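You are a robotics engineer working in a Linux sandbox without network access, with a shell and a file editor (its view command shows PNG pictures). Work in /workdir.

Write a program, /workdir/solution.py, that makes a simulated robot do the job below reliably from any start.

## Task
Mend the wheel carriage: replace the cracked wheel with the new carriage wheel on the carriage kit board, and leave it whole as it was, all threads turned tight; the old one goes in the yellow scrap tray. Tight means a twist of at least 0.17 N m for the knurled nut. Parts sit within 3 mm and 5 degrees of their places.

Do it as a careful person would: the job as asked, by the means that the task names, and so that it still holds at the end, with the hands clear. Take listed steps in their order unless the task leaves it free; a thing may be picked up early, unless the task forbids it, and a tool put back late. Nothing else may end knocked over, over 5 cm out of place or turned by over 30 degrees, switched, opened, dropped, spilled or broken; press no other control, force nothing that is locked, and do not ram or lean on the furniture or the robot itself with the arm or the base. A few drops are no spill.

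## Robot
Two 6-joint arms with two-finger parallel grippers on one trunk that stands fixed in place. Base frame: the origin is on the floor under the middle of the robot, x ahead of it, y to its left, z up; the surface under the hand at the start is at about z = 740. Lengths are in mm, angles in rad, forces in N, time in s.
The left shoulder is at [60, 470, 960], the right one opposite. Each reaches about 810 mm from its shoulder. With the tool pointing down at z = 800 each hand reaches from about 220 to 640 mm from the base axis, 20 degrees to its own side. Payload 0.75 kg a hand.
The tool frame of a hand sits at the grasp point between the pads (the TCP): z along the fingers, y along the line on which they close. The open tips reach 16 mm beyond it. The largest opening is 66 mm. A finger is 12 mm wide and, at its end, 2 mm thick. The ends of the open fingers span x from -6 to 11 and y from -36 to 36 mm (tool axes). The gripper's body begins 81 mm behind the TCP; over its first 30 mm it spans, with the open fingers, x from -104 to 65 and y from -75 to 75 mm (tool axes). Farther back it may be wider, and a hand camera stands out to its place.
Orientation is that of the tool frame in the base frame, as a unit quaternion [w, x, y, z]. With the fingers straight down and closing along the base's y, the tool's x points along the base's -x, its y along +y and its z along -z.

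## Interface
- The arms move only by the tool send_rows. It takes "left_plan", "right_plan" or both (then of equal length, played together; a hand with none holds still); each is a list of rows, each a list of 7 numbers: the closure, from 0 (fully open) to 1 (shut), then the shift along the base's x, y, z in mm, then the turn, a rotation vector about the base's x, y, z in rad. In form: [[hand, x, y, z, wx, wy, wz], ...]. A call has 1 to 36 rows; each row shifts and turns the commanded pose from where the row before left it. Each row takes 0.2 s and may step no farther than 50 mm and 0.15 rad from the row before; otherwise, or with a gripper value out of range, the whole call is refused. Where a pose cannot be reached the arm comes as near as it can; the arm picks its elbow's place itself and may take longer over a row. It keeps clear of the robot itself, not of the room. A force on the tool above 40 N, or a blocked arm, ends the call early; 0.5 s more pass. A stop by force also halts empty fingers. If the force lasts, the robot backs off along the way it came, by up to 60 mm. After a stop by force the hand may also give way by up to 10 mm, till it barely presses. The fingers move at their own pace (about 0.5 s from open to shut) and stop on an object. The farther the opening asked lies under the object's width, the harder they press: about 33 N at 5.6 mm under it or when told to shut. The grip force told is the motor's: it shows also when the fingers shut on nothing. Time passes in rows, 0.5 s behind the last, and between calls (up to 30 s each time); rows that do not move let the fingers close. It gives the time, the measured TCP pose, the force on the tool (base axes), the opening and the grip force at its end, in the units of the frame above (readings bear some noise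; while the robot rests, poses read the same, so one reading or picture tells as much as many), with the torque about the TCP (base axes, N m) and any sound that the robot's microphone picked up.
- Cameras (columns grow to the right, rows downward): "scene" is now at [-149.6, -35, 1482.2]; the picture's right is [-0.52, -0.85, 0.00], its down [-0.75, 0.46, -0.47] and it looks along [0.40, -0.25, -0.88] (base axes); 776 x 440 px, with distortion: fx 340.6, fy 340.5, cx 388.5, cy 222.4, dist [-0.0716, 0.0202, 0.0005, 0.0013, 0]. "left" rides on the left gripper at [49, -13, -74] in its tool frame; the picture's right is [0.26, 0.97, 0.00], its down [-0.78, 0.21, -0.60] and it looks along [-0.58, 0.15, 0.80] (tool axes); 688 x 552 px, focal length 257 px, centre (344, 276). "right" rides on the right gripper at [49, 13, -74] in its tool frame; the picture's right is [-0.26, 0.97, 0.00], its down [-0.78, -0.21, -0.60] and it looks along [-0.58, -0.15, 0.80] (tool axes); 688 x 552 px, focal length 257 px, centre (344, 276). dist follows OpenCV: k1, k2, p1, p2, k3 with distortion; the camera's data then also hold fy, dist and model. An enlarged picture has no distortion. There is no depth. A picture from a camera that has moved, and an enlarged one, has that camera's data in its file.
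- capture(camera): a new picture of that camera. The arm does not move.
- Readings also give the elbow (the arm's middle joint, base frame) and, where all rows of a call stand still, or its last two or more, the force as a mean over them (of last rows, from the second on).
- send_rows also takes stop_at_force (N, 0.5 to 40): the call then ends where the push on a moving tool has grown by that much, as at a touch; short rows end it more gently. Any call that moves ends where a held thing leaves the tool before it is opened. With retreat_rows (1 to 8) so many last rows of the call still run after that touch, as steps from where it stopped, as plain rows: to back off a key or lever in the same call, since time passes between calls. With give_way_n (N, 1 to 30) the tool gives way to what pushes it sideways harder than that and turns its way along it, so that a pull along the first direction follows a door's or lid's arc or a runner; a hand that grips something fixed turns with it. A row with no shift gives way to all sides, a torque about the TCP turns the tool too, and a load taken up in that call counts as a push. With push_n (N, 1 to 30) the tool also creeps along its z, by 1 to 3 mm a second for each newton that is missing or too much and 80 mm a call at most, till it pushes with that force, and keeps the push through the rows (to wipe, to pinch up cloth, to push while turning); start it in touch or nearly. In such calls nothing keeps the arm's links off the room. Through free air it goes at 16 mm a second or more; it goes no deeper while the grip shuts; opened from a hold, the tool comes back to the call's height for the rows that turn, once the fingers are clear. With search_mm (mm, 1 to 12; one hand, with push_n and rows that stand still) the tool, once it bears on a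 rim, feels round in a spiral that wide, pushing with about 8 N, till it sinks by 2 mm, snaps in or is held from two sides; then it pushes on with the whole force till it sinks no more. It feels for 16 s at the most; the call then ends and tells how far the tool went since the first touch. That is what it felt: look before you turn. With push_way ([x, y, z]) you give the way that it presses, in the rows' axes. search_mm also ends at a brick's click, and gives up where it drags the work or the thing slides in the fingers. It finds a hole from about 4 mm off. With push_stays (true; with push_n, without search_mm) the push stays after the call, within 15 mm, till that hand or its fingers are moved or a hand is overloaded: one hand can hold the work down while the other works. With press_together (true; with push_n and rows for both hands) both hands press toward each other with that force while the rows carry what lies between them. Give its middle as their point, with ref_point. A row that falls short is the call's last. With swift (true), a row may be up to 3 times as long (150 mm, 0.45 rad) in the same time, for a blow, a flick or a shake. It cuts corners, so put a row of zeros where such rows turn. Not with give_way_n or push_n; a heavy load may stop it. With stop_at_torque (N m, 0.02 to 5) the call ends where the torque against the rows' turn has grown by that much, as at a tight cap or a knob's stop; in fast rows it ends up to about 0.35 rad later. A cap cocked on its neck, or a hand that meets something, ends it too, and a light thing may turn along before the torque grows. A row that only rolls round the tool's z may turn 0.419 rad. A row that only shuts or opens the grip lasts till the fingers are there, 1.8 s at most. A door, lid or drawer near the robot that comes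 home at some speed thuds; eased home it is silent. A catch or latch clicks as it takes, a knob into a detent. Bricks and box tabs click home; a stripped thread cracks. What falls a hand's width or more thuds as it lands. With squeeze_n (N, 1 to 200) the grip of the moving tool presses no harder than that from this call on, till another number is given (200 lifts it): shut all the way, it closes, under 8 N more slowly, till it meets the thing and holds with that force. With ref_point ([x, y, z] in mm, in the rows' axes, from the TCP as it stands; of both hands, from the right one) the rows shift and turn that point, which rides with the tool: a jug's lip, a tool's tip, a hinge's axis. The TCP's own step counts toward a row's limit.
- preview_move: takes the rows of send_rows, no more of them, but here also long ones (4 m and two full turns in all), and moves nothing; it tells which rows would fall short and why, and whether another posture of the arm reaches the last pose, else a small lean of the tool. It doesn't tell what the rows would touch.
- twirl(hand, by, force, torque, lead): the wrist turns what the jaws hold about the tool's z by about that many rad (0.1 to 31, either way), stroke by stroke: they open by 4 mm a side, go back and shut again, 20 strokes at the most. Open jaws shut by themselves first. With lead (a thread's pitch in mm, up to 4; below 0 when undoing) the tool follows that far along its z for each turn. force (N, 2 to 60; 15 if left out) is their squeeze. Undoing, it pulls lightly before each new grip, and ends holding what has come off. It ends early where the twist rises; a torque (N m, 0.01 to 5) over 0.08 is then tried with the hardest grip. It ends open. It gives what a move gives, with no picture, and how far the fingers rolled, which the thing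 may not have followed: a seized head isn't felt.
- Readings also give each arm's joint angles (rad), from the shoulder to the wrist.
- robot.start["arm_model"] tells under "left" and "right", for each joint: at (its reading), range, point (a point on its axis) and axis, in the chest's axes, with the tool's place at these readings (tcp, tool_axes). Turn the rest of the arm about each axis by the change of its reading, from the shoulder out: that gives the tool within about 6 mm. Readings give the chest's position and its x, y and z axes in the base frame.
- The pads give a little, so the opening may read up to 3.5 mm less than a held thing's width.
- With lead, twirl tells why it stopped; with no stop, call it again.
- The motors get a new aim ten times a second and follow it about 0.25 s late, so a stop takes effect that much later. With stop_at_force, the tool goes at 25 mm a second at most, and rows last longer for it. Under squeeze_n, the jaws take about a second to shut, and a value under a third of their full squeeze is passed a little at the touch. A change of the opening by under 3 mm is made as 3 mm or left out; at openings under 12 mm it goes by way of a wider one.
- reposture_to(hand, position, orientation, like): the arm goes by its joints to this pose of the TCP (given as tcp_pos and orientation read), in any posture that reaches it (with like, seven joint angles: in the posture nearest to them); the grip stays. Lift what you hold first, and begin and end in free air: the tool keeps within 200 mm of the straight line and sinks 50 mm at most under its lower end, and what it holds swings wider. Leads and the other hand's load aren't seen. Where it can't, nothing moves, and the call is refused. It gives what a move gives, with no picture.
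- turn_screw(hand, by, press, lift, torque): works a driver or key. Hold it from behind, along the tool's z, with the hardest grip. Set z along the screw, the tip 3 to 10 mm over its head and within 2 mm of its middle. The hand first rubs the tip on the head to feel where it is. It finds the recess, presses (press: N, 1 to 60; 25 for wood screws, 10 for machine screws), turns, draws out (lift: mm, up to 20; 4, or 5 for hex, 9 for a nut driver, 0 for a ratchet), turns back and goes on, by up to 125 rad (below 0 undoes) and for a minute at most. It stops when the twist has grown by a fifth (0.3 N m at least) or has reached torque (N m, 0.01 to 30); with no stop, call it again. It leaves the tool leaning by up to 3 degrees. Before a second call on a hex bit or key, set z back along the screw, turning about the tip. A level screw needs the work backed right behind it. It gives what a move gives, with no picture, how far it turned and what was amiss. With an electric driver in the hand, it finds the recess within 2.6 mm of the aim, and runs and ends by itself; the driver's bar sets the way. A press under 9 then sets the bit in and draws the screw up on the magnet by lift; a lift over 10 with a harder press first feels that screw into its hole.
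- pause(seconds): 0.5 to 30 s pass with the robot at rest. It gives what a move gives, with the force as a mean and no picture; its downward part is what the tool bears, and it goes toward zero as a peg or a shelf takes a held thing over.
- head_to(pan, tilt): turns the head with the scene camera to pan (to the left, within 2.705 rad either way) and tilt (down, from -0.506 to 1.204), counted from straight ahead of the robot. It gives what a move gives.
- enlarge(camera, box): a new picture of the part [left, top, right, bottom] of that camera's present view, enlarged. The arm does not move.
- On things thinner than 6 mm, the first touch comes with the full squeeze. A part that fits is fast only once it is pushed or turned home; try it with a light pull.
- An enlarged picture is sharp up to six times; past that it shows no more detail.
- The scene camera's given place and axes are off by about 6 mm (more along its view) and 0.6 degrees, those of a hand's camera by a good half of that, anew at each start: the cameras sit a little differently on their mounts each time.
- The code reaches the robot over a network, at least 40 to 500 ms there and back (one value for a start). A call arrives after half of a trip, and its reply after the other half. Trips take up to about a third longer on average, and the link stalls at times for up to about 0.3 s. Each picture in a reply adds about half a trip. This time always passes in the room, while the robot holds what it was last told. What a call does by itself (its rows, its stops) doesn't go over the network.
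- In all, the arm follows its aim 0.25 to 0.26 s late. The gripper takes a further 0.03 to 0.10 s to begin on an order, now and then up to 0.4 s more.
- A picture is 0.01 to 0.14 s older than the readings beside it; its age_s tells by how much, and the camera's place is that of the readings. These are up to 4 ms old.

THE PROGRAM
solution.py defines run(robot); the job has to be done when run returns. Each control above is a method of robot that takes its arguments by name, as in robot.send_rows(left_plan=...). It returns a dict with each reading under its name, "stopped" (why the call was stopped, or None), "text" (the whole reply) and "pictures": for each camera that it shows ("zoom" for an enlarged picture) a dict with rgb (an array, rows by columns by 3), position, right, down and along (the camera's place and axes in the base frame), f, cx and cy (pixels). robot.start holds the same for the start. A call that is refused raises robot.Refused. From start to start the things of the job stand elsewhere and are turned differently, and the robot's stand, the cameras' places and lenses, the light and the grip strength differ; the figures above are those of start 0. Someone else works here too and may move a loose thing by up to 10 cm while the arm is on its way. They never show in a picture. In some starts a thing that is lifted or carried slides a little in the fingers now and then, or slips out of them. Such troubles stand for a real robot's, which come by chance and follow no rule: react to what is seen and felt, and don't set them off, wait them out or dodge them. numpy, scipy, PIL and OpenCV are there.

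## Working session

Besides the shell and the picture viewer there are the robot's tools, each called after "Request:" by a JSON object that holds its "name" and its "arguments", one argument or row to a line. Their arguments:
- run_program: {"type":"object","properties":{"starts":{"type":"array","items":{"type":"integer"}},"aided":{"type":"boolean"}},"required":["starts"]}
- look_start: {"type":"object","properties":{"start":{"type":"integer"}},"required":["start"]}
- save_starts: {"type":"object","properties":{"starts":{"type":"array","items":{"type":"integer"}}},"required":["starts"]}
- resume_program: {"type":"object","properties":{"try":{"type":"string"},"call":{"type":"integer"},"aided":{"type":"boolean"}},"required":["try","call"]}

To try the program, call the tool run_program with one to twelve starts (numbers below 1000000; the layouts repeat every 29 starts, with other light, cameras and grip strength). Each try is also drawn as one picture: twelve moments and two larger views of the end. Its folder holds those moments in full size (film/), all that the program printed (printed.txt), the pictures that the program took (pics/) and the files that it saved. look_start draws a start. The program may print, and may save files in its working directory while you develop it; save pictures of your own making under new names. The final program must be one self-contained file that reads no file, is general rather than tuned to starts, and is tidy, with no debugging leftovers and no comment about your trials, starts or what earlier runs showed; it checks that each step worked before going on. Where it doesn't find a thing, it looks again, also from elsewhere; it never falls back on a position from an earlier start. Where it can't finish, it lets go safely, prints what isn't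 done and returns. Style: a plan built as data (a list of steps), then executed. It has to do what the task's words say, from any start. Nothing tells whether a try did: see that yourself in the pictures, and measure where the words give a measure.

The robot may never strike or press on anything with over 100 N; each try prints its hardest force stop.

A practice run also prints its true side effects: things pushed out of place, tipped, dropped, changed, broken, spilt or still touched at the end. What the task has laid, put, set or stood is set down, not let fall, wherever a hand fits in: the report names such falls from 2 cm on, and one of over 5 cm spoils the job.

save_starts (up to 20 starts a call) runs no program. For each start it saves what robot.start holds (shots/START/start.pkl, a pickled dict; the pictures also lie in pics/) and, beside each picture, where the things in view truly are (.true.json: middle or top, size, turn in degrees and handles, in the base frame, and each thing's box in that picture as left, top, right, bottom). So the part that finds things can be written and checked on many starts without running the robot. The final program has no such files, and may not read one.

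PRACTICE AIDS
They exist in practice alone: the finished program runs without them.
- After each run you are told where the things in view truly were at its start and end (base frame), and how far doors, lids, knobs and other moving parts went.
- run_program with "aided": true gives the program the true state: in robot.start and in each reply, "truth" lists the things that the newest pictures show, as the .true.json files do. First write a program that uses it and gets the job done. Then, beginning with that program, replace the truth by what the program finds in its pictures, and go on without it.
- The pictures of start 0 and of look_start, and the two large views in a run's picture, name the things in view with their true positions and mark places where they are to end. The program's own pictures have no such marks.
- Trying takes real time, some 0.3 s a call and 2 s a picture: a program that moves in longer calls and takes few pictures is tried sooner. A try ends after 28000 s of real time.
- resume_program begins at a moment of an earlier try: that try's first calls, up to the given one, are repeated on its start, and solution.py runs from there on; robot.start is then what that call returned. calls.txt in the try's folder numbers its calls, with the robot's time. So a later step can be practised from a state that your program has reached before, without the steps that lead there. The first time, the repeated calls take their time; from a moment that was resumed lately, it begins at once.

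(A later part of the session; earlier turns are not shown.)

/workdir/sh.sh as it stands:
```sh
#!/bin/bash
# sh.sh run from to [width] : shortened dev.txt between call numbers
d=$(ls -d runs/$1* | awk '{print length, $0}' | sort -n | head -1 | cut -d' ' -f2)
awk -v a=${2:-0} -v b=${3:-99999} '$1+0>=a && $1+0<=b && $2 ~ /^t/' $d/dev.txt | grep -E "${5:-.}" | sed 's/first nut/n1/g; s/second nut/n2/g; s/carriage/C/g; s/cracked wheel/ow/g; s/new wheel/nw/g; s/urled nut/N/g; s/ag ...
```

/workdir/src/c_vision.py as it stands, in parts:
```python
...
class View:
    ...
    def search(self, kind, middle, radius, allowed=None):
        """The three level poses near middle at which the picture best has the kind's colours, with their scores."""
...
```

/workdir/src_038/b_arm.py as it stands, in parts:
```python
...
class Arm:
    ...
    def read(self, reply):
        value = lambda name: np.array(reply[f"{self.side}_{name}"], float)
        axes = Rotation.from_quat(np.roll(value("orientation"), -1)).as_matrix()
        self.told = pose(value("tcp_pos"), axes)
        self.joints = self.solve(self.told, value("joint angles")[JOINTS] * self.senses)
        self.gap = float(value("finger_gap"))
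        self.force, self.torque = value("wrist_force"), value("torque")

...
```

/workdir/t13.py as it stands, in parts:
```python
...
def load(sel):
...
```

```bash
cd /workdir && for s in 0 7; do d=runs/039_start$s; echo == $s; grep -nE "TROUBLE|EXC|DROPPED|=== step|GAVE" $d/dev.txt | cut -c1-130; done
```

```text
== 0
1:0 t0 === step 0 survey the board
5:4 t6 === step 1 bring the carriage within reach
22:31 t56 === step 2 take off the first nut
57:100 t190 DROPPED first nut
58:101 t201 TROUBLE what the fingers held has slipped
68:113 t219 === step 3 take off the second nut
110:191 t376 === step 4 take off the cover
126:215 t421 === step 5 single out the cracked wheel
133:218 t430 === step 6 put the cracked wheel in the scrap tray
158:242 t472 === step 7 fit the new wheel
169:256 t495 DROPPED new wheel
170:257 t502 TROUBLE what the fingers held has slipped
284:362 t773 TROUBLE the new wheel is not where it should be
385:461 t1037 TROUBLE the new wheel is not where it should be
486:560 t1300 TROUBLE the new wheel is not where it should be
587:659 t1564 === step 8 put the cover back
643:736 t1683 === step 9 put the first nut back
652:754 t1713 DROPPED first nut
653:755 t1724 TROUBLE what the fingers held has slipped
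727:865 t1893 TROUBLE row 1 steps farther than a row can; nothing moved
751:908 t2001 === step 10 tighten the first nut
803:1004 t2138 TROUBLE the first nut does not bear 0.2 N m
866:1120 t2312 TROUBLE the first nut does not bear 0.2 N m
930:1239 t2494 TROUBLE the first nut does not bear 0.2 N m
991:1351 t2663 TROUBLE the first nut does not bear 0.2 N m
1053:1462 t2830 TROUBLE the first nut does not bear 0.2 N m
1114:1577 t3003 TROUBLE the first nut does not bear 0.2 N m
1115:1580 t3010 GAVE UP
== 7
1:0 t0 === step 0 survey the board
5:4 t5 === step 1 bring the carriage within reach
22:35 t53 === step 2 take off the first nut
63:113 t192 === step 3 take off the second nut
106:192 t329 === step 4 take off the cover
116:207 t350 DROPPED cover
117:208 t356 TROUBLE what the fingers held has slipped
130:220 t370 === step 5 single out the cracked wheel
137:222 t374 === step 6 put the cracked wheel in the scrap tray
162:247 t409 === step 7 fit the new wheel
173:261 t428 DROPPED new wheel
174:262 t432 TROUBLE what the fingers held has slipped
204:300 t480 === step 8 put the cover back
233:342 t542 === step 9 put the first nut back
242:356 t560 DROPPED first nut
243:357 t570 TROUBLE what the fingers held has slipped
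362:559 t995 === step 10 tighten the first nut
417:670 t1129 TROUBLE the first nut does not bear 0.2 N m
478:785 t1271 TROUBLE the first nut does not bear 0.2 N m
536:891 t1403 === step 11 put the second nut back
584:985 t1575 === step 12 tighten the second nut
597:1007 t1599 === step 13 stand the carriage where it stood
608:1031 t1638 === step 14 look the work over and take the hands away
```

```bash
cd /workdir && ./sh.sh 039_start7 357 470 210 | grep -vE " spot " | head -60; echo ...; ./sh.sh 039_start7 540 610 200 | head -30
```

```text
357 TROUBLE what the fingers held has slipped
367 sight n1 [377. -162. 752.] [('0.76/42', [381.0, -146.0, 752.0])]
367 sight upended n1 [377. -162. 752.] []
369 sight n1 [377. -162. 752.] [('0.78/43', [381.0, -145.0, 751.0])]
369 sight upended n1 [377. -162. 752.] []
371 sight n1 [377. -162. 752.] [('0.83/43', [381.0, -147.0, 752.0])]
371 sight upended n1 [377. -162. 752.] [('0.44/33', [381.0, -145.0, 751.0]), ('0.55/46', [372.0, -159.0, 752.0])]
373 pick n1 1.00 [0.79 0.79 0.81] 46 [380.3 -145.65 752.41] moved [-1.05 0.97 0.48] yaw -2.4
373 pick n1 0.99 [0.77 0.79 0.81] 46 [380.23 -145.67 752.72] moved [-0.07 -0.02 0.31] yaw -2.6
373 pick n2 1.00 [1. 1. 1.] 45 [475.81 -195.89 753.83] moved [-0.21 2.98 1.35] yaw 0.3
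373 roll 0.25
376 see n1 0.75/58 [-1.29 -0.55 -1.96] [-0. 0. -3.2]
378 see n1 0.68/60 [0.38 0.49 -1.6] [-0.1 -0. 2.9]
380 pinch n1 23.0 [-0.51 0. 18.54]
382 see n1 0.67/42 [-0.49 0.03 -0.08] [0. -0.1 -0.7]
386 pick C 0.40 [0.99 0.1 0.92 0.07 0.92 0.04 0.99 0.1 0.91 0.08 0.99 0.09] 324 [433.31 -88.37 752.09] moved [-1.17 1.07 -0.14] yaw -56.6
386 pick n2 0.09 [0. 0.] 0 [476.02 -198.88 752.48] moved [0. 0. 0.] yaw 102.6
390 see n1 0.66/42 [-0.36 -0.11 -0.52] [0. 0.1 0.2] C 0.98/326 [0.29 -0.2 0.14] [0.5 -0.3 -0.2] local [-47.8 -1.2 51.2]
390 miss [0.9 0.82 -0.19] 0.00 above 3.2 tilt 0.5
392 see n1 0.67/43 [-0.01 0.01 0.01] [-0.1 0.1 0.4] C 0.98/325 [-0.01 -0.07 0.09] [0.5 -0.3 -0.] local [-47.86 -0.99 51.4]
392 miss [0.75 0.66 -0.39] 0.00 above 3.4 tilt 0.6
395 see n1 0.70/45 [-0.03 0.02 0.01] [-0. 0.1 0.2] C 0.98/314 [-0.03 0.01 -0.05] [0.1 -0.6 0.1] local [-46.7 -2.22 43.55]
395 miss [1.06 2.29 7.47] 0.00 above -4.5 tilt 1.1
399 see n1 0.71/46 [-0.03 0.01 0.01] [0. 0.1 0.2] C 0.97/314 [0.01 -0.03 -0.18] [0.2 -0.6 -0.] local [-46.42 -1.95 43.54]
399 lowered 43.53680384413485 [-1.7 -0.9 -1.3]
401 see n1 0.70/44 [0.14 0.06 0.19] [0. 0. 0.1]
403 pick C 0.48 [0.99 0.09 0.91 0.08 0.91 0.08 0.99 0.09 0.91 0.08 0.99 0.09] 336 [433.2 -88.65 752.37] moved [-0.38 0.01 0.27] yaw -56.8
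403 pick n2 0.09 [0. 0.] 0 [476.02 -198.88 752.48] moved [0. 0. 0.] yaw 102.6
406 see n1 0.70/44 [0.03 -0. 0.04] [-0. -0. 0.2] C 0.99/334 [0.1 0.16 -0.02] [0.4 -0.4 0.] local [-46.88 -1.88 52.59]
406 miss [-0.16 0.58 -1.58] 0.00 above 4.6 tilt 0.2
409 see n1 0.71/45 [-0.05 0.02 -0.04] [0.1 -0. 0.1] C 0.97/316 [0.06 -0.17 -0.3] [0.2 -0.5 0.1] local [-46.53 -3.31 43.69]
409 miss [0.76 1.62 7.32] 0.00 above -4.3 tilt 0.8
413 see n1 0.73/46 [0.1 0.05 0.15] [-0. -0. 0.2] C 0.97/314 [0.03 -0.11 0.22] [0.2 -0.6 0.] local [-46.66 -2.81 43.85]
413 lowered 43.84592947263263 [-1.1 0.2 -0.2]
415 see n1 0.71/45 [0. -0.04 -0.07] [-0. -0. 0.2]
418 pick C 0.45 [0.99 0.11 0.92 0.08 0.92 0.07 0.99 0.1 0.92 0.08 0.99 0.1] 335 [433.22 -88.58 752.39] moved [-0.16 0.19 0.13] yaw -56.7
418 pick n2 0.08 [0. 0.] 0 [476.02 -198.88 752.48] moved [0. 0. 0.] yaw 102.6
421 see n1 0.71/45 [-0.01 0.02 0.01] [0. -0.1 0.1] C 0.99/322 [0.13 0.2 0.01] [0.4 -0.3 0.] local [-49.23 -0.79 52.53]
421 miss [-0.34 0.05 -1.53] 0.00 above 4.5 tilt 0.2
424 see n1 0.71/45 [0.16 0.04 0.17] [-0. -0. 0.1] C 0.98/310 [0.12 -0.05 0.01] [0.2 -0.6 -0.] local [-48.85 -1.75 44.58]
424 miss [0.18 0.86 6.43] 0.00 above -3.4 tilt 0.5
428 see n1 0.76/48 [0.04 -0.01 0.17] [0. 0. 0.3] C 0.91/295 [-1.13 -1.17 -0.43] [0.2 -0.6 1.4] local [-48.1 -0.83 34.11]
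428 lowered 34.10811800430815 [-2.3 -3.6 -0.6]
430 see n1 0.73/46 [-0.06 0.02 -0.19] [-0. -0.1 0.1]
432 pick C 0.43 [0.99 0.08 0.91 0.08 0.91 0.07 0.99 0.08 0.91 0.07 0.99 0.08] 315 [431.67 -89.74 752.52] moved [-0.67 -0.13 0.54] yaw -54.5
432 pick n2 0.08 [0. 0.] 0 [476.02 -198.88 752.48] moved [0. 0. 0.] yaw 102.6
435 see n1 0.70/44 [0.03 0.02 0.05] [0. -0. -0.1] C 0.99/331 [-0.12 -0.17 -0.28] [0.5 -0.2 -0.1] local [-49.62 0.27 53.99]
435 miss [0.75 0.35 -2.99] 0.00 above 6.0 tilt 0.2
438 see n1 0.71/45 [-0. -0.01 0.] [-0. -0. 0.1] C 0.96/313 [0.24 -0. -0.15] [0.1 -0.5 0.1] local [-48.47 -1.29 44.08]
438 miss [1.27 2.16 6.93] 0.00 above -3.9 tilt 0.8
443 see n1 0.79/50 [0.15 0.05 0.19] [0.1 -0. 0.1] C 0.91/295 [-0.45 -0.23 -0.19] [0.1 -0.4 0.1] local [-48.21 -0.31 35.88]
443 lowered 35.87781890470467 [1. 1. -0.8]
445 rolled 2.84 [-2.1 -3.1 1.2] [0.08 -0.01 0.08]
449 see C 0.92/315 [-0.67 -0.32 -0.18] [0.4 -0.3 0.6] n1 0.75/66 [-0.31 0.41 -0.86] [-0. -0. -0.3] local [-48.51 -0.01 29.85]
449 straighten
450 P[433, -98, 776] y-54.0 t0 N[404, -59, 792] y143.0 t180 N[477, -204, 759] y-107.0 t0
451 pinch n1 22.8 [-0.56 0. 18.89]
453 rolled 2.85 [-0.5 -1.8 10.5] [0.04 -0.03 0.1]
457 see C 0.95/327 [-0.26 0.74 0.3] [-0. -0.3 -0.1] n1 0.69/61 [-0.1 -0.24 0.09] [0. -0. -0.2] local [-47.87 -0.22 29.95]
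457 P[433, -98, 776] y-54.0 t0 N[404, -59, 792] y175.0 t180 N[477, -204, 759] y-107.0 t0
...
542 see C 0.93/296 [-0.43 0.39 0.02] [0. -0.6 -0.4] n1 0.78/69 [0.02 -0.63 0.75] [0. -0. -0.5] local [-47.45 -0.3 29.96]
543 P[430, -99, 776] y-59.0 t0 N[405, -59, 792] y-159.0 t180 N[477, -203, 759] y-107.0 t0
544 pinch n1 22.8 [-1.6 0. 19.27]
546 TXT send_rows stopped in row 32 (right hand): the torque grew by the amount asked; the commanded pose is now the measured one
546 rolled 2.07 [4.1 3.8 2.3] [-0.11 0.1 -0.02]
553 pick C 0.96 [0.93 0.05 0.7 0.04 0.7 0.04 0.93 0.05 0.7 0.04 0.93 0.02] 380 [428.34 -91.35 751.65] moved [0.95 0.27 -0.31] yaw -57.8
553 pick n2 0.15 [0. 0.] 0 [476.02 -198.88 752.48] moved [0. 0. 0.] yaw 102.6
553 roll -2.85
556 see C 0.98/315 [-0.55 -0.23 0.72] [0.4 -0.3 -0.4] n1 0.84/66 [-0.03 0.24 -0.37] [-0. -0. -0.1] local [-48.22 0.1 29.12]
559 see C 0.98/313 [-0.16 0.22 -0.42] [0.6 -0.3 -0.2] n1 0.77/68 [-0.05 0.34 -0.15] [-0. -0. 0.] local [-48.32 0.13 28.97]
559 P[430, -99, 776] y-59.0 t0 N[405, -58, 792] y-83.0 t180 N[477, -203, 759] y-107.0 t0
559 === step 10 tighten the n1
560 pinch n1 22.6 [-0.84 0. 19.74]
562 wrenched -2.39 [-2.8 -3.9 9.2] [-0.11 -0.1 0.13] {} False
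566 see C 0.95/303 [-0.44 0.23 -0.01] [1. -0.3 -0.2] n1 0.71/61 [0.22 0.25 -0.79] [-0. 0. 0.4] local [-48.1 0.31 28.07]
567 P[430, -99, 776] y-59.0 t0 N[406, -58, 792] y-110.0 t180 N[477, -203, 759] y-107.0 t0
568 pinch n1 23.0 [-1.52 0. 20.24]
570 wrenched -2.39 [-3.6 -4.6 10.9] [-0.11 -0.09 0.16] {} False
574 see C 0.91/290 [0.85 0.19 0.83] [1.1 -1. 0.2] n1 0.72/61 [0.22 0.25 -0.42] [-0. 0. -0.4] local [-48.09 0.3 27.54]
574 straighten
579 P[430, -99, 776] y-59.0 t0 N[406, -58, 792] y-133.0 t180 N[477, -203, 759] y-107.0 t0
580 pinch n1 22.8 [-0.53 0. 20.06]
582 wrenched -2.40 [-1. -1.3 11.4] [-0.09 -0.05 0.17] {'stop_at_torque': 0.2} False
586 see C 0.98/317 [-0.3 -0.24 -1.2] [0.3 0.1 -0.1] n1 0.77/68 [-0.2 0.47 1.26] [-0. -0. 0.2] local [-48.52 0.08 28.79]
587 P[430, -99, 776] y-59.0 t0 N[405, -57, 792] y-160.0 t180 N[477, -203, 759] y-107.0 t0
588 pinch n1 22.8 [-1.13 0. 19.86]
590 wrenched -2.39 [0.2 -0.4 12.3] [-0.15 -0.04 0.26] {} False
594 see C 0.99/316 [0. 0.15 0.17] [0.5 0.1 -0.1] n1 0.80/70 [0.01 0.3 -0.45] [-0. -0. -0.] local [-48.25 0.16 28.64]
595 P[430, -99, 776] y-59.0 t0 N[405, -58, 792] y174.0 t180 N[477, -203, 759] y-107.0 t0
596 pinch n1 23.0 [-0.55 0. 20.09]
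```

```bash
cd /workdir && ./sh.sh 039_start0 845 950 200 | grep -vE " spot " | head -50
```

```text
846 see n1 0.71/49 [0.02 0.02 0.02] [-0. -0. 0.1] C 0.99/325 [-0.36 0.24 0.15] [0.8 -1.5 -0.] local [-49.21 -0.22 49.33]
846 miss [0.8 0.96 1.7] -0.00 above 1.3 tilt 0.4
848 see n1 0.70/48 [-0. -0.01 0.02] [0. -0. 0.] C 0.99/316 [0.2 -0.28 -0.05] [0.7 -1.4 -0.] local [-48.97 1.42 49.64]
848 miss [-0.62 0.14 1.34] -0.00 above 1.6 tilt 0.2
851 see n1 0.71/49 [0.06 0.04 0.07] [0. -0. 0.1] C 0.99/325 [-0.38 0.05 0.03] [0.9 -1.3 0.1] local [-48.69 -1.79 42.05]
851 miss [1.56 2.23 9.02] -0.00 above -5.9 tilt 1.0
855 see n1 0.74/50 [0.21 0.02 0.27] [-0. -0. -0.1] C 0.99/323 [-0.1 -0.18 -0.16] [0.9 -1.4 0.1] local [-48.16 -1.58 36.22]
855 lowered 36.221046606910136 [0.7 0.5 -1.4]
857 rolled 2.84 [-0.9 -2.5 0.8] [0.03 0. 0.03]
861 see C 0.93/342 [-1.45 -1.12 0.19] [0.7 -2. 1.2] n1 0.76/71 [-0.1 0.21 -0.22] [-0. -0. -0.1] local [-48.23 0.05 29.82]
861 straighten
862 P[411, -58, 776] y-50.0 t0 N[380, -22, 792] y161.0 t180 N[459, -166, 759] y-117.0 t0
863 pinch n1 23.0 [0.82 0. 19.21]
865 TXT send_rows stopped in row 12 (right hand): the torque grew by the amount asked; the commanded pose is now the measured one
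865 TROUBLE row 1 steps farther than a row can; nothing moved
875 sight n1 [383. -22. 780.] [('0.93/62', [382.0, -23.0, 782.0]), ('0.94/65', [382.0, -23.0, 784.0])]
875 sight upended n1 [383. -22. 780.] []
877 pick C 0.95 [0.86 0.05 0.73 0.03 0.73 0.03 0.86 0.05 0.73 0.03 0.86 0.05] 358 [413.99 -58.89 750.79] moved [-0.17 -0.58 -0.26] yaw -50.3
877 pick n2 0.10 [0. 0.] 0 [458.91 -166.55 752.22] moved [0. 0. 0.] yaw 108.5
877 roll -2.85
880 see C 0.97/332 [1.08 0.74 0.46] [0.4 -2. 0.1] n1 0.78/63 [0.17 0.22 -2.92] [0. -0. -0.7] local [-48.11 0.18 30.51]
882 see C 0.95/330 [-0.71 -0.27 -0.45] [0.5 -1.8 0.] n1 0.77/72 [-0.12 0.24 -0.57] [0. -0. -0.3] local [-48.27 0.05 29.94]
883 pinch n1 22.7 [-0.8 0. 19.31]
886 rolled 2.83 [-1.9 -3.6 10.2] [0.11 -0.1 0.14]
890 see C 0.88/320 [-0.03 0.47 0.98] [1.4 -2.5 -0.7] n1 0.76/71 [0.47 0.49 -2.72] [-0. 0. 0.6] local [-48.11 0.54 28.69]
891 P[411, -58, 776] y-51.0 t0 N[381, -21, 792] y95.0 t180 N[459, -166, 759] y-117.0 t0
892 pinch n1 23.0 [1.28 0. 19.4]
894 TXT send_rows stopped in row 36 (right hand): the torque grew by the amount asked; the commanded pose is now the measured one
894 rolled 2.81 [3.1 4. 2.5] [-0.06 0.01 -0.11]
902 pick C 0.94 [0.94 0.05 0.72 0.04 0.72 0.03 0.94 0.04 0.72 0.03 0.94 0.04] 385 [414.43 -58.35 750.57] moved [0.1 -0.39 -1.21] yaw -50.7
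902 pick n2 0.10 [0. 0.] 0 [458.91 -166.55 752.22] moved [0. 0. 0.] yaw 108.5
902 roll -2.85
905 see C 0.96/335 [0.97 0.55 0.62] [0.6 -2. 0.] n1 0.82/67 [-0.37 -0.03 1.08] [0. -0. -1.] local [-48.2 -0.27 29.76]
908 see C 0.93/325 [-0.8 -0.17 -0.26] [0.9 -1.8 0.] n1 0.69/65 [-0.2 0.21 0.03] [0. -0. -0.9] local [-48.29 -0.02 29.8]
908 P[411, -58, 776] y-51.0 t0 N[381, -21, 792] y132.0 t180 N[459, -166, 759] y-117.0 t0
908 === step 10 tighten the n1
909 pinch n1 23.0 [-0.25 0. 19.92]
911 wrenched -2.49 [-1.4 -4. 10.1] [0.07 0. 0.13] {} False
915 see C 0.93/332 [-0.09 -0.32 0.5] [0.5 -2.3 -0.4] n1 0.80/72 [0.12 0.72 -1.88] [-0. -0. -0.1] local [-48.52 0.48 29.45]
916 P[411, -58, 776] y-51.0 t0 N[381, -20, 792] y108.0 t180 N[459, -166, 759] y-117.0 t0
917 pinch n1 22.7 [-0.82 0. 19.64]
919 wrenched -2.38 [-5.7 -7.5 10.8] [0.11 -0.01 0.15] {} False
923 see C 0.91/330 [0.26 -0.03 0.01] [0.7 -2.4 -0.1] n1 0.78/73 [0.08 0.56 -0.96] [-0. 0. -0.1] local [-48.4 0.38 29.39]
924 P[411, -58, 776] y-51.0 t0 N[381, -20, 792] y82.0 t180 N[459, -166, 759] y-117.0 t0
925 pinch n1 23.0 [-0.14 0. 19.65]
927 wrenched -2.38 [-3.1 -6.6 7.8] [0.13 -0.01 0.14] {'stop_at_torque': 0.2} False
931 see C 0.88/318 [-0.8 0.19 -0.04] [0.3 -2.1 0.2] n1 0.78/70 [0.17 0.43 -1.72] [-0. 0. -0.3] local [-48.26 0.35 29.85]
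932 P[411, -57, 776] y-51.0 t0 N[381, -20, 792] y58.0 t180 N[459, -166, 759] y-117.0 t0
933 pinch n1 22.7 [0.78 0. 19.6]
935 wrenched -2.38 [-0.7 -2.8 12.8] [0.17 0.03 0.17] {} False
```

```bash
cd /workdir && ./sh.sh 039_start2 333 500 190 | grep -vE " spot |pick n" | awk 'NR<=22 || NR>=72' | head -48
```

```text
336 sight cover [379. -100. 752.] []
338 sight cover [379. -100. 752.] [('0.62/134', [377.0, -90.0, 755.0]), ('0.66/140', [375.0, -96.0, 755.0])]
340 sight cover [379. -100. 752.] [('0.28/68', [330.0, -114.0, 785.0]), ('0.29/63', [328.0, -117.0, 767.0])]
342 sight cover [296. -31. 752.] [('0.21/47', [326.0, -48.0, 799.0]), ('0.21/37', [351.0, -46.0, 767.0])]
344 sight cover [296. -31. 752.] [('0.39/73', [289.0, -29.0, 752.0]), ('0.39/73', [289.0, -29.0, 752.0])]
346 sight cover [296. -31. 752.] []
348 sight cover [256. -88. 752.] [('0.21/49', [313.0, -105.0, 786.0]), ('0.26/58', [312.0, -107.0, 787.0])]
350 sight cover [256. -88. 752.] []
352 sight cover [256. -88. 752.] []
354 sight cover [345. 42. 752.] []
356 sight cover [345. 42. 752.] [('0.36/77', [290.0, -29.0, 752.0]), ('0.37/37', [397.0, -62.0, 753.0])]
358 sight cover [345. 42. 752.] []
360 sight cover [416. -64. 752.] []
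362 sight cover [416. -64. 752.] [('0.18/42', [388.0, -141.0, 751.0]), ('0.24/59', [383.0, -57.0, 752.0])]
364 sight cover [416. -64. 752.] []
366 sight cover [254. -153. 752.] []
368 sight cover [254. -153. 752.] []
370 sight cover [254. -153. 752.] []
372 sight cover [421. 43. 752.] []
374 sight cover [421. 43. 752.] [('0.36/63', [390.0, -57.0, 754.0]), ('0.40/71', [389.0, -60.0, 754.0])]
376 sight cover [421. 43. 752.] [('0.16/32', [333.0, -40.0, 751.0])]
378 sight cover [333. -194. 752.] []
487 miss [23.01 -13.98 10.95] 0.07 above -7.9 tilt 7.5
490 TXT send_rows right hand out of reach, approached as far as the arm can: row 1 (row 1: the arm would meet the robot's body; short by 9.0 mm and 0.052 rad)
491 see cover 1.00/213 [-0.28 -0.15 -0.29] [-0.8 -0.1 -0.]
491 lowered 5.9747593264063426 [3. 7.2 -1.1]
492 TXT send_rows right hand out of reach, approached as far as the arm can: row 1 (row 1: the arm would meet the robot's body; short by 18.0 mm and 0.087 rad)
493 see cover 1.00/213 [-0.01 0.01 -0.03] [-0.1 -0.1 -0.]
494 TXT send_rows right hand out of reach, approached as far as the arm can: row 1 (row 1: the arm would meet the robot's body; short by 27.0 mm and 0.0 rad)
494 TROUBLE row 1 steps farther than a row can; nothing moved
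495 TXT send_rows right hand out of reach, approached as far as the arm can: row 1 (row 1: the arm would meet the robot's body; short by 44.0 mm and 0.035 rad)
496 see cover 1.00/211 [-0.49 -0.22 -0.23] [-0.7 1.3 -0.1]
497 TXT send_rows right hand out of reach, approached as far as the arm can: row 1 (row 1: the arm would meet the robot's body; short by 37.0 mm and 0.017 rad)
498 TXT send_rows right hand out of reach, approached as far as the arm can: row 1 (row 1: the arm would meet the robot's body; short by 46.0 mm and 0.0 rad)
499 TROUBLE row 1 steps farther than a row can; nothing moved
499 TROUBLE row 1 steps farther than a row can; nothing moved
499 TROUBLE row 1 steps farther than a row can; nothing moved
499 TROUBLE row 1 steps farther than a row can; nothing moved
500 GAVE UP
```

View /workdir/runs/039_start2/film.png

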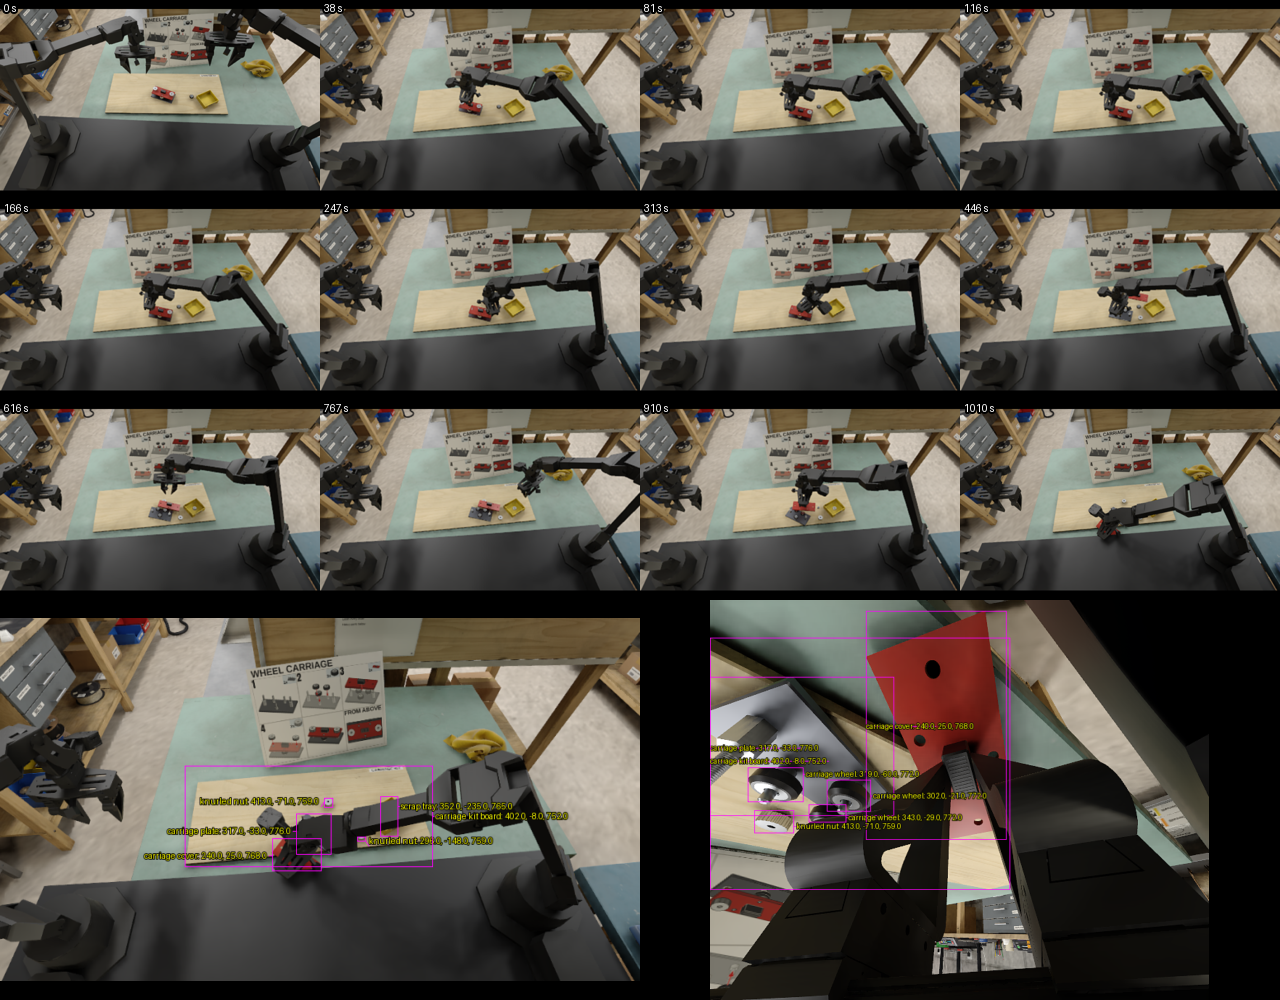

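```bash
cd /workdir && ./sh.sh 039_start2 396 488 170 | grep -vE " spot |pick n|sight" | head -60
```

```text
428 pick cover 0.37 [0.7 0.03 0.67 0.07 0.65 0.06 0.69 0.03 0.69 0.04 0.72 0.03] 164 [372.95 -94.66 760.59] moved [-2. 1.53 5.73] yaw -108.5
428 pick cover 0.42 [0.7 0.06 0.68 0.06 0.7 0.04 0.74 0.03 0.68 0.04 0.7 0.02 0.65 0.04 0.69 0.02] 167 [373.08 -94.2 761.1] moved [0.13 0.46 0.5] yaw -108.5
428 roll 0.0
431 see cover 0.63/157 [-2.06 0.69 6.21] [3.3 -1. 0.5]
440 see cover 0.65/156 [2.32 1.34 -0.15] [3.2 -1. 0.]
442 pinch cover 13.3 [0.8 0. 28.68]
444 see cover 0.97/206 [0.26 0.3 0.69] [-2.3 0.1 -0.1]
448 pick C 0.28 [0.14 0.08 0.13 0.06 0.66 0.13 0.14 0.27] 69 [309.74 -43.49 752.36] moved [-11.78 2.27 -0.28] yaw 55.9
452 pick C 0.34 [0.76 0.04 0.33 0.06 0.25 0. 0.24 0. 0.24 0. 0.23 0.] 133 [309.72 -42.31 754.73] moved [-0.02 1.18 2.36] yaw 55.7
458 see cover 1.00/211 [-0.02 0.04 -0.17] [-0.3 -0. -0.1]
458 miss [-0.61 -1.51 -1.52] 0.28 above 4.5 tilt 1.0
460 see cover 1.00/211 [-0.02 0.03 -0.03] [-0.1 -0.1 -0.]
460 miss [0.11 1.75 3.82] 0.04 above -0.8 tilt 0.3
462 see cover 1.00/213 [-0.46 -0.81 0.42] [-2.7 1.7 -0.2]
462 miss [0.45 2.63 5.5] 0.20 above -2.5 tilt 2.5
464 see cover 1.00/214 [-0.79 -1.21 0.82] [-4.4 2.8 -0.]
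464 miss [1.39 4. 7.47] 0.23 above -4.5 tilt 7.4
469 see cover 0.89/179 [-1.28 -1.7 -0.21] [-3.6 2.5 0.5]
469 lowered 39.78970377118844 [1.5 2.8 -0.9]
471 see cover 1.00/205 [0.15 0.18 0.91] [-1.3 1.2 0.]
472 TXT send_rows right hand out of reach, approached as far as the arm can: row 3 (row 3: joint 6 at its end (1 is at the shoulder); short by 11.0 mm and 0.052 rad)
473 pick C 0.30 [0.96 0.04 0.79 0.05 0.99 0.02 0.96 0.02 1. 0.01 0.97 0.01] 99 [320.13 -27.54 753.31] moved [10.4 15.36 -0.23] yaw -124.0
477 pick C 0.34 [0.61 0.07 0.34 0.04 0.18 0. 0.17 0. 0.17 0.01 0.17 0. 0.62 0.07 0.35 0.05 0.18 0. 0.17 0. 0.19 0. 0.19 0.] 63 [317.08 -27.78 753.46] moved [-3.06 -0.23 0
485 see cover 0.98/211 [-1.98 -3.51 0.19] [-10.7 6.8 0.5]
485 miss [19.31 -11.54 -1.51] -0.38 above 4.5 tilt 5.5
487 see cover 0.97/206 [0.11 0.26 0.16] [0.7 -0.3 -0.4]
487 miss [23.01 -13.98 10.95] 0.07 above -7.9 tilt 7.5
```

```bash
cd /workdir && ./sh.sh 039_start0 257 362 200 | grep -vE " spot |pick n|\[\]$" | awk 'NR<=8 || /TROUBLE|FAILED|pick/' | head -24; echo; ./sh.sh 039_start0 650 660 220| grep -vE " spot |pick n|\[\]$"; echo ==== 4; ./sh.sh 039_start4 250 1200 170 | grep -E "DROP|TROUBLE|pick|'0\.[5-9]" | grep -v " spot " | head -30; grep -h "out of reach" runs/0{27,28,38}_start*/dev.txt | wc -l
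```

```text
257 TROUBLE what the fingers held has slipped
271 sight nw [400. -69. 752.] [('0.39/31', [402.0, -69.0, 767.0]), ('0.53/44', [401.0, -70.0, 774.0])]
275 sight nw [400. -69. 752.] [('0.45/34', [400.0, -69.0, 767.0]), ('0.55/45', [400.0, -70.0, 774.0])]
277 sight nw [400. -69. 752.] [('0.48/39', [402.0, -69.0, 774.0])]
281 sight nw [400. -69. 752.] [('0.44/34', [400.0, -69.0, 767.0]), ('0.52/43', [401.0, -70.0, 774.0])]
283 sight nw [456. -67. 752.] [('0.44/43', [399.0, -69.0, 767.0]), ('0.55/55', [399.0, -70.0, 773.0])]
285 sight nw [456. -67. 752.] [('0.30/31', [399.0, -69.0, 768.0]), ('0.44/46', [400.0, -69.0, 774.0])]
287 sight nw [456. -67. 752.] [('0.43/33', [400.0, -68.0, 774.0])]
361 pick C 0.89 [0.78 0.14 0.57 0.14 0.57 0.13 0.78 0.16 0.57 0.13 0.78 0.13] 240 [417.26 -56.33 751.44] moved [1.04 -0.11 -0.25] yaw -54.3
361 pick cover 0.20 [0. 0.11 0. 0.11 0. 0.16 0. 0.16] 3 [464.08 -248.8 750.44] moved [-0.21 0.09 -0.02] yaw 58.8
362 see FAILED C 1.00/226 [-0.05 0.01 0.03] [0.3 -0.5 -0.] nw 0.33/27 [0.64 -0.04 2.4] [-0. 0. 0.1]
362 TROUBLE the nw is not where it should be

658 pick C 0.93 [0.78 0.16 0.59 0.13 0.58 0.14 0.78 0.15 0.59 0.13 0.78 0.14] 232 [416.91 -56.09 751.52] moved [-0.05 0.15 0.18] yaw -54.2
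658 pick cover 0.20 [1. 0.04 1. 0.04] 18 [465.33 -248.99 750.52] moved [1.04 -0.1 0.06] yaw -32.8
659 see C 1.00/214 [-0.09 -0.03 -0.14] [0.3 -0.4 -0.1] nw 0.35/28 [0.52 0.02 1.48] [-0. 0. -0.] local [0.28 -18.55 23.33]
659 === step 8 put the cover back
==== 4
262 pick n1 0.22 [0.35 0.42] 13 [393.33 139.25 753.75] moved [1.13 3.73 -0.2] yaw 1.1
262 pick n2 0.88 [0.7 0.57 0.83] 45 [465.51 82.65 754.77] moved [-0.38 2.51 2.63] yaw 0.1
262 pick nw 0.01 [0. 0.] 0 [427.48 -239.61 760.] moved [0. 0. 0.] yaw 0.0
273 pick C 0.88 [0.96 0.1 0.61 0.1 0.61 0.11 0.96 0.09 0.61 0.1 0.96 0.1] 341 [376.78 61.45 752.78] moved [1.06 -0.48 0.42] yaw -98.5
273 pick n1 0.78 [0.31 0.27 0.31 0.32 0.3 0.33] 24 [391.99 134.63 755.73] moved [-0.2 -0.89 1.77] yaw -0.4
273 pick n2 1.00 [0.61 0.57 0.6 0.64 0.61 0.67] 31 [465. 77.89 755.39] moved [-0.89 -2.25 3.26] yaw 4.4
273 pick cover 0.62 [1. 0.05 0.88 0.04 0.88 0.04 1. 0.04 0.88 0.05 1. 0.05] 150 [501.98 145.4 752.37] moved [1.77 -2.37 0.19] yaw -52.7
273 pick nw 0.05 [0. 0.] 0 [427.48 -239.61 760.] moved [0. 0. 0.] yaw 0.0
275 pick C 0.94 [0.93 0.09 0.61 0.12 0.61 0.12 0.93 0.1 0.6 0.12 0.94 0.1] 305 [376.52 60.67 753.3] moved [-0.26 -0.77 0.52] yaw -98.4
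275 pick n1 0.70 [0.26 0.21 0.21 0.24 0.22 0.24] 17 [392.12 134.43 753.68] moved [-0.08 -1.09 -0.27] yaw 0.2
275 pick n2 0.55 [0.71] 22 [466.69 77.76 752.44] moved [0.8 -2.39 0.31] yaw 76.1
275 pick cover 0.54 [1. 0.03 0.87 0.04 0.87 0.05 1. 0.05 0.87 0.05 1. 0.05] 124 [501.91 144.84 752.03] moved [1.7 -2.93 -0.16] yaw -52.6
275 pick nw 0.09 [0. 0.] 0 [427.48 -239.61 760.] moved [0. 0. 0.] yaw 0.0
287 pick n1 0.09 [0. 0.] 0 [392.2 135.52 753.95] moved [0. 0. 0.] yaw 0.3
287 pick n2 0.22 [0. 0.] 0 [465.89 80.14 752.14] moved [0. 0. 0.] yaw 76.5
287 pick cover 0.19 [0. 0. 0. 0. 0. 0. 0. 0.] 0 [500.21 147.77 752.18] moved [0. 0. 0.] yaw -52.6
287 pick nw 0.09 [0. 0.] 0 [427.48 -239.61 760.] moved [0. 0. 0.] yaw 0.0
297 pick ow 0.99 [0.93 0.91 0.94] 82 [349.65 -41.73 753.02] moved [3.11 -3.69 1.02] yaw -4.5
297 pick n1 0.27 [0. 0.] 0 [392.2 135.52 753.95] moved [0. 0. 0.] yaw 0.3
297 pick n2 1.00 [0.53 0.57 0.61 0.57 0.57 0.61] 19 [468.14 75.24 753.72] moved [2.25 -4.91 1.58] yaw -0.3
297 pick cover 0.91 [1. 0.11 0.9 0.09 0.9 0.09 1. 0.05 0.9 0.09 1. 0.06] 96 [503.91 144.72 752.12] moved [3.7 -3.05 -0.06] yaw -52.3
297 pick ow 0.99 [0.93 0.91 0.9] 81 [349.62 -41.72 752.55] moved [-0.03 0.01 -0.47] yaw -0.1
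297 pick nw 0.07 [0. 0.] 0 [427.48 -239.61 760.] moved [0. 0. 0.] yaw 0.0
311 pick tray 0.57 [0.92 0.64 0.92 0.64 0.91 0.46 0.91 0.46 0.91 0.53 0.91 0.53] 192 [344.47 -157.73 748.41] moved [-0.51 2.38 -3.59] yaw 89.2
311 pick n1 0.01 [0. 0.] 0 [392.2 135.52 753.95] moved [0. 0. 0.] yaw 0.3
311 pick n2 0.05 [0. 0.] 0 [465.89 80.14 752.14] moved [0. 0. 0.] yaw 76.5
311 pick cover 0.05 [0. 0. 0. 0. 0. 0. 0. 0.] 0 [500.21 147.77 752.18] moved [0. 0. 0.] yaw -52.6
311 pick nw 0.59 [0.7 0.69 0.64 0.66] 62 [422.74 -237.12 757.68] moved [-4.74 2.5 -2.32] yaw -1.1
321 pick tray 0.61 [1. 0.48 1. 0.48 0.46 0.19 0.46 0.19 0.47 0.19 0.47 0.19 0.47 0.18 0.47 0.18] 217 [344.82 -155.01 749.3] moved [0.35 2.72 0.89] yaw 89.3
321 pick n1 0.09 [0. 0.] 0 [392.2 135.52 753.95] moved [0. 0. 0.] yaw 0.3
0
```

```bash
cd /workdir && python3 - <<'E'
import pickle
L=pickle.load(open('runs/039_start2/log.pkl','rb'))
import numpy as np
np.set_printoptions(precision=2,suppress=True,linewidth=200)
for e in L:
    if e['n'] in (471,472,474,475,476,490,492,494,495):
        print(e['n'],e['call'],e.get('right_tcp_pos'),e.get('right_joint angles'),e.get('stopped'), np.sum(e['args'].get('right_plan',[[0]]),0))
        if e['n'] in(472,490): print('   ',[l for l in e['text'].split('\n') if 'reach' in l or 'command' in l])
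print([ (j) for j in pickle.load(open('shots/0/start.pkl','rb'))['arm_model']['right']['range']])
E
grep -H "out of reach" runs/0{27,28,38,39}_start*/dev.txt | cut -c1-200 | head
```

```text
471 enlarge None None None [0]
472 send_rows [316.4, -48.8, 827.7] [1.045, 0.572, 0.0, 1.538, -0.07, 0.915, -3.058] None [  8.    27.68 -26.28   2.62   0.16  -0.1   -0.  ]
    ['right hand out of reach, approached as far as the arm can: row 3 (row 3: joint 6 at its end (1 is at the shoulder); short by 11.0 mm and 0.052 rad)']
474 send_rows [297.4, -31.1, 837.4] [1.096, 0.644, 0.0, 1.367, -0.059, 1.134, -3.019] None [  5.   -22.8   16.82  -3.19  -0.13   0.07  -0.  ]
475 send_rows [330.7, -32.6, 831.5] [1.021, 0.798, 0.0, 1.103, -0.012, 1.372, 0.038] None [36.   34.63  2.43 -2.62 -0.37 -0.12 -3.14]
476 send_rows [329.3, -31.7, 831.4] [1.026, 0.799, 0.0, 1.101, -0.016, 1.372, 0.038] None [ 2.   -2.49  0.92  5.39  0.01 -0.    0.01]
490 send_rows [232.5, 21.4, 783.1] [1.319, 0.695, 0.0, 1.515, -0.332, 0.752, 0.588] None [  2.   -22.58  16.33  -1.05   0.11  -0.07   0.02]
    ["right hand out of reach, approached as far as the arm can: row 1 (row 1: the arm would meet the robot's body; short by 9.0 mm and 0.052 rad)"]
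492 send_rows [232.4, 21.4, 783.1] [1.319, 0.695, 0.0, 1.517, -0.332, 0.75, 0.59] None [ 20.   -14.92   6.86  44.16   0.07  -0.04   0.02]
494 send_rows [234.1, 25.9, 783.1] [1.319, 0.696, 0.0, 1.517, -0.346, 0.726, 0.606] None [ 6.    0.95  1.97  1.42 -0.01 -0.   -0.  ]
495 send_rows [234.3, 26.1, 783.0] [1.319, 0.696, 0.0, 1.517, -0.347, 0.723, 0.607] None [20.    0.62  2.55 -1.44  0.03 -0.01  0.  ]
[[-3.05433, 3.05433], [-1.81514, 1.22173], [0.0, 0.0], [0.03491, 3.10669], [-3.05433, 3.05433], [-1.8326, 2.19911], [-3.05433, 3.05433]]
runs/039_start2/dev.txt:472 t959    TXT send_rows right hand out of reach, approached as far as the arm can: row 3 (row 3: joint 6 at its end (1 is at the shoulder); short by 11.0 mm and 0.052 rad)
runs/039_start2/dev.txt:490 t998    TXT send_rows right hand out of reach, approached as far as the arm can: row 1 (row 1: the arm would meet the robot's body; short by 9.0 mm and 0.052 rad)
runs/039_start2/dev.txt:492 t1000    TXT send_rows right hand out of reach, approached as far as the arm can: row 1 (row 1: the arm would meet the robot's body; short by 18.0 mm and 0.087 rad)
runs/039_start2/dev.txt:494 t1001    TXT send_rows right hand out of reach, approached as far as the arm can: row 1 (row 1: the arm would meet the robot's body; short by 27.0 mm and 0.0 rad)
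runs/039_start2/dev.txt:495 t1002    TXT send_rows right hand out of reach, approached as far as the arm can: row 1 (row 1: the arm would meet the robot's body; short by 44.0 mm and 0.035 rad)
runs/039_start2/dev.txt:497 t1004    TXT send_rows right hand out of reach, approached as far as the arm can: row 1 (row 1: the arm would meet the robot's body; short by 37.0 mm and 0.017 rad)
runs/039_start2/dev.txt:498 t1006    TXT send_rows right hand out of reach, approached as far as the arm can: row 1 (row 1: the arm would meet the robot's body; short by 46.0 mm and 0.0 rad)
```

```bash
cd /workdir && cat > t40.py <<'E'
import glob,re,sys
for d in sorted(glob.glob('runs/%s_start*'%sys.argv[1])):
    txt=open(d+'/dev.txt').read().split('=== step')
    for blk in txt:
        if 'tighten the' not in blk.split('\n')[0]: continue
        out=[]; last=None
        for l in blk.split('\n'):
            m=re.search(r'wrenched (\S+) \[.*?\] \[(.*?)\] (\{.*\}) (\w+)',l)
            if m: out.append(('P' if len(m[3])>2 else 'w')+'%.2f'%float(m[2].split()[-1])+('!' if m[4]=='True' else ''))
            m=re.search(r'plate\[.*?\] y(\S+)',l); ys=re.findall(r'nut\[(\d+), (-?\d+), (\d+)\] y(\S+)',l)
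            if m and ys:
                k=0 if 'first' in blk.split('\n')[0] else 1
                cur=[float(y[3])-float(m[1]) for y in ys]
                if last and len(last)==len(cur): out.append('(%d)'%max((abs((a-b+180)%360-180) for a,b in zip(cur,last))))
                last=cur
        print(d[5:],' '.join(out)[:int(sys.argv[2]) if len(sys.argv)>2 else 200])
E
python3 t40.py 038; python3 t40.py 039 900
```

```text
038_start10 w0.29 w0.28 (2) P-0.29!
038_start10 w0.35 w0.30 (1) P-0.21!
038_start14 w0.38 w0.35 (0) P-0.26!
038_start14 w0.30 w0.37 (2) P-0.29!
038_start19 w0.30 w0.22 (3) P-0.27!
038_start19 w0.48 w0.42 (1) P-0.29!
038_start22 w0.37 w0.38 (3) P-0.30!
038_start22 w0.39 w0.41 (0) P-0.30!
038_start23 w0.32 w0.34 (4) P-0.21!
038_start23 w0.29 w0.33 (1) P-0.18!
038_start24 w0.10 w0.30 (6) P-0.15!
038_start24 w0.22 w0.25 (1) P0.29 (0) w0.29 (1) w0.28 (1) P0.32 (0) w0.27 (1) w0.30 (0) P-0.12!
038_start25 w0.37 w0.30 (3) P-0.20!
038_start25 w0.29 w0.26 (0) P-0.19!
038_start26 w0.41 w0.36 (1) P-0.25!
038_start26 w0.20 w0.21 (0) P-0.20!
038_start27 w0.43 w0.36 (2) P-0.30!
038_start27 w0.30 w0.32 (1) P-0.20!
038_start28 w0.29 w0.24 (1) P-0.28!
038_start28 w0.32 w0.40 (3) P-0.24!
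039_start0 w0.13 w0.15 (26) P0.14 (24) w0.17 (25) w0.12 (28) P0.18 (22) w0.13 (27) w0.14 (26) P0.17 (26) w0.19 (25) w0.13 (23) P0.13 (28) w0.11 (26) w0.11 (28) P0.10 (27) w0.11 (26) w0.12 (18) P0.18 (25) w0.15 (26) w0.18 (23) P0.11 (26) w0.11 (22) w0.14 (26) P0.13 (26) w0.13 (26) w0.17 (34) P0.20 (25) w0.14 (28) w0.13 (27) P0.21 (24) w0.17 (26) w0.16 (25) P0.12 (24) w0.17 (26) w0.17 (26) P0.16 (25) w0.14 (25) w0.16 (24) P0.15 (26) w0.14 (22) w0.13 (25) P0.13 (21) w0.15 (25) w0.17 (24) P0.16 (26) w0.14 (25) w0.14 (26) P0.17 (28) w0.14 (20) w0.18 (25) P0.15 (26) w0.15 (25) w0.17 (24) P0.15 (25) w0.11 (25) w0.14 (26) P0.22 (25) w0.22 (25) w0.17 (26) P0.18 (24) w0.10 (26) w0.14 (25) P0.18 (25) w0.15 (26) w0.19 (26) P0.12 (26) w0.12 (26) w0.11 (25) P0.16 (25) w0.17 (26) w0.12 (27) P0.11 (26)
039_start1 w0.33 w0.34 (6) P-0.30!
039_start1 w0.39 w0.33 (1) P-0.30!
039_start3 w0.36 w0.19 (5) P-0.24!
039_start3 w0.38 w0.17 (2) P-0.28!
039_start7 w0.13 w0.16 (23) P0.17 (27) w0.26 (26) w0.20 (25) P0.30 (25) w0.24 (27) w0.15 (26) P0.18 (26) w0.13 (26) w0.13 (27) P0.15 (24) w0.21 (25) w0.13 (27) P0.15 (27) w0.16 (26) w0.18 (26) P0.17 (24) w0.15 (23) w0.06 (24) P0.15 (26) w0.15 (25) w0.14 (28) P0.13 (24) w0.22 (27) w0.15 (25) P0.17 (26) w0.14 (26) w0.14 (26) P0.20 (25) w0.14 (27) w0.57 (15) P0.39 (25) w0.44 (24) w0.29 (25) P-0.02!
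039_start7 w0.30 w0.46 (1) P-0.30!
```

```bash
cd /workdir && grep -n -B3 -A1 "has slipped" runs/0{27,28,29,38}_start*/dev.txt 2>/dev/null | sed 's/  */ /g' | cut -c1-210 | head -24; echo; n=$(grep "DROPPED new" runs/039_start4/dev.txt | cut -d' ' -f1); echo $n; ./sh.sh 039_start4 $n $((n+125)) 170 | grep -E "DROP|TROUBLE|pick nw|pick up|'0\.[4-9]" | grep -v " spot " | head -24
```

```text
runs/027_start4/dev.txt-303-630 t1186 see carriage 0.70/319 [-0.62 0.34 -0.24] [ 0.1 0.1 -0. ]
runs/027_start4/dev.txt-304-633 t1191 see carriage 0.72/326 [ 0.05 -0.31 0.24] [-0.5 -0.1 0. ]
runs/027_start4/dev.txt-305-634 t1194 TXT send_rows stopped in row 5 (left hand): the held thing left the tool; the commanded pose is now the measured one
runs/027_start4/dev.txt:306:634 t1194 TROUBLE what the fingers held has slipped
runs/027_start4/dev.txt-307-640 t1202 spot tray [('0.87', [342.0, -160.0]), ('0.37', [339.0, -109.0]), ('0.35', [342.0, -211.0])]

360
360 DROPPED nw
361 TROUBLE what the fingers held has slipped
```

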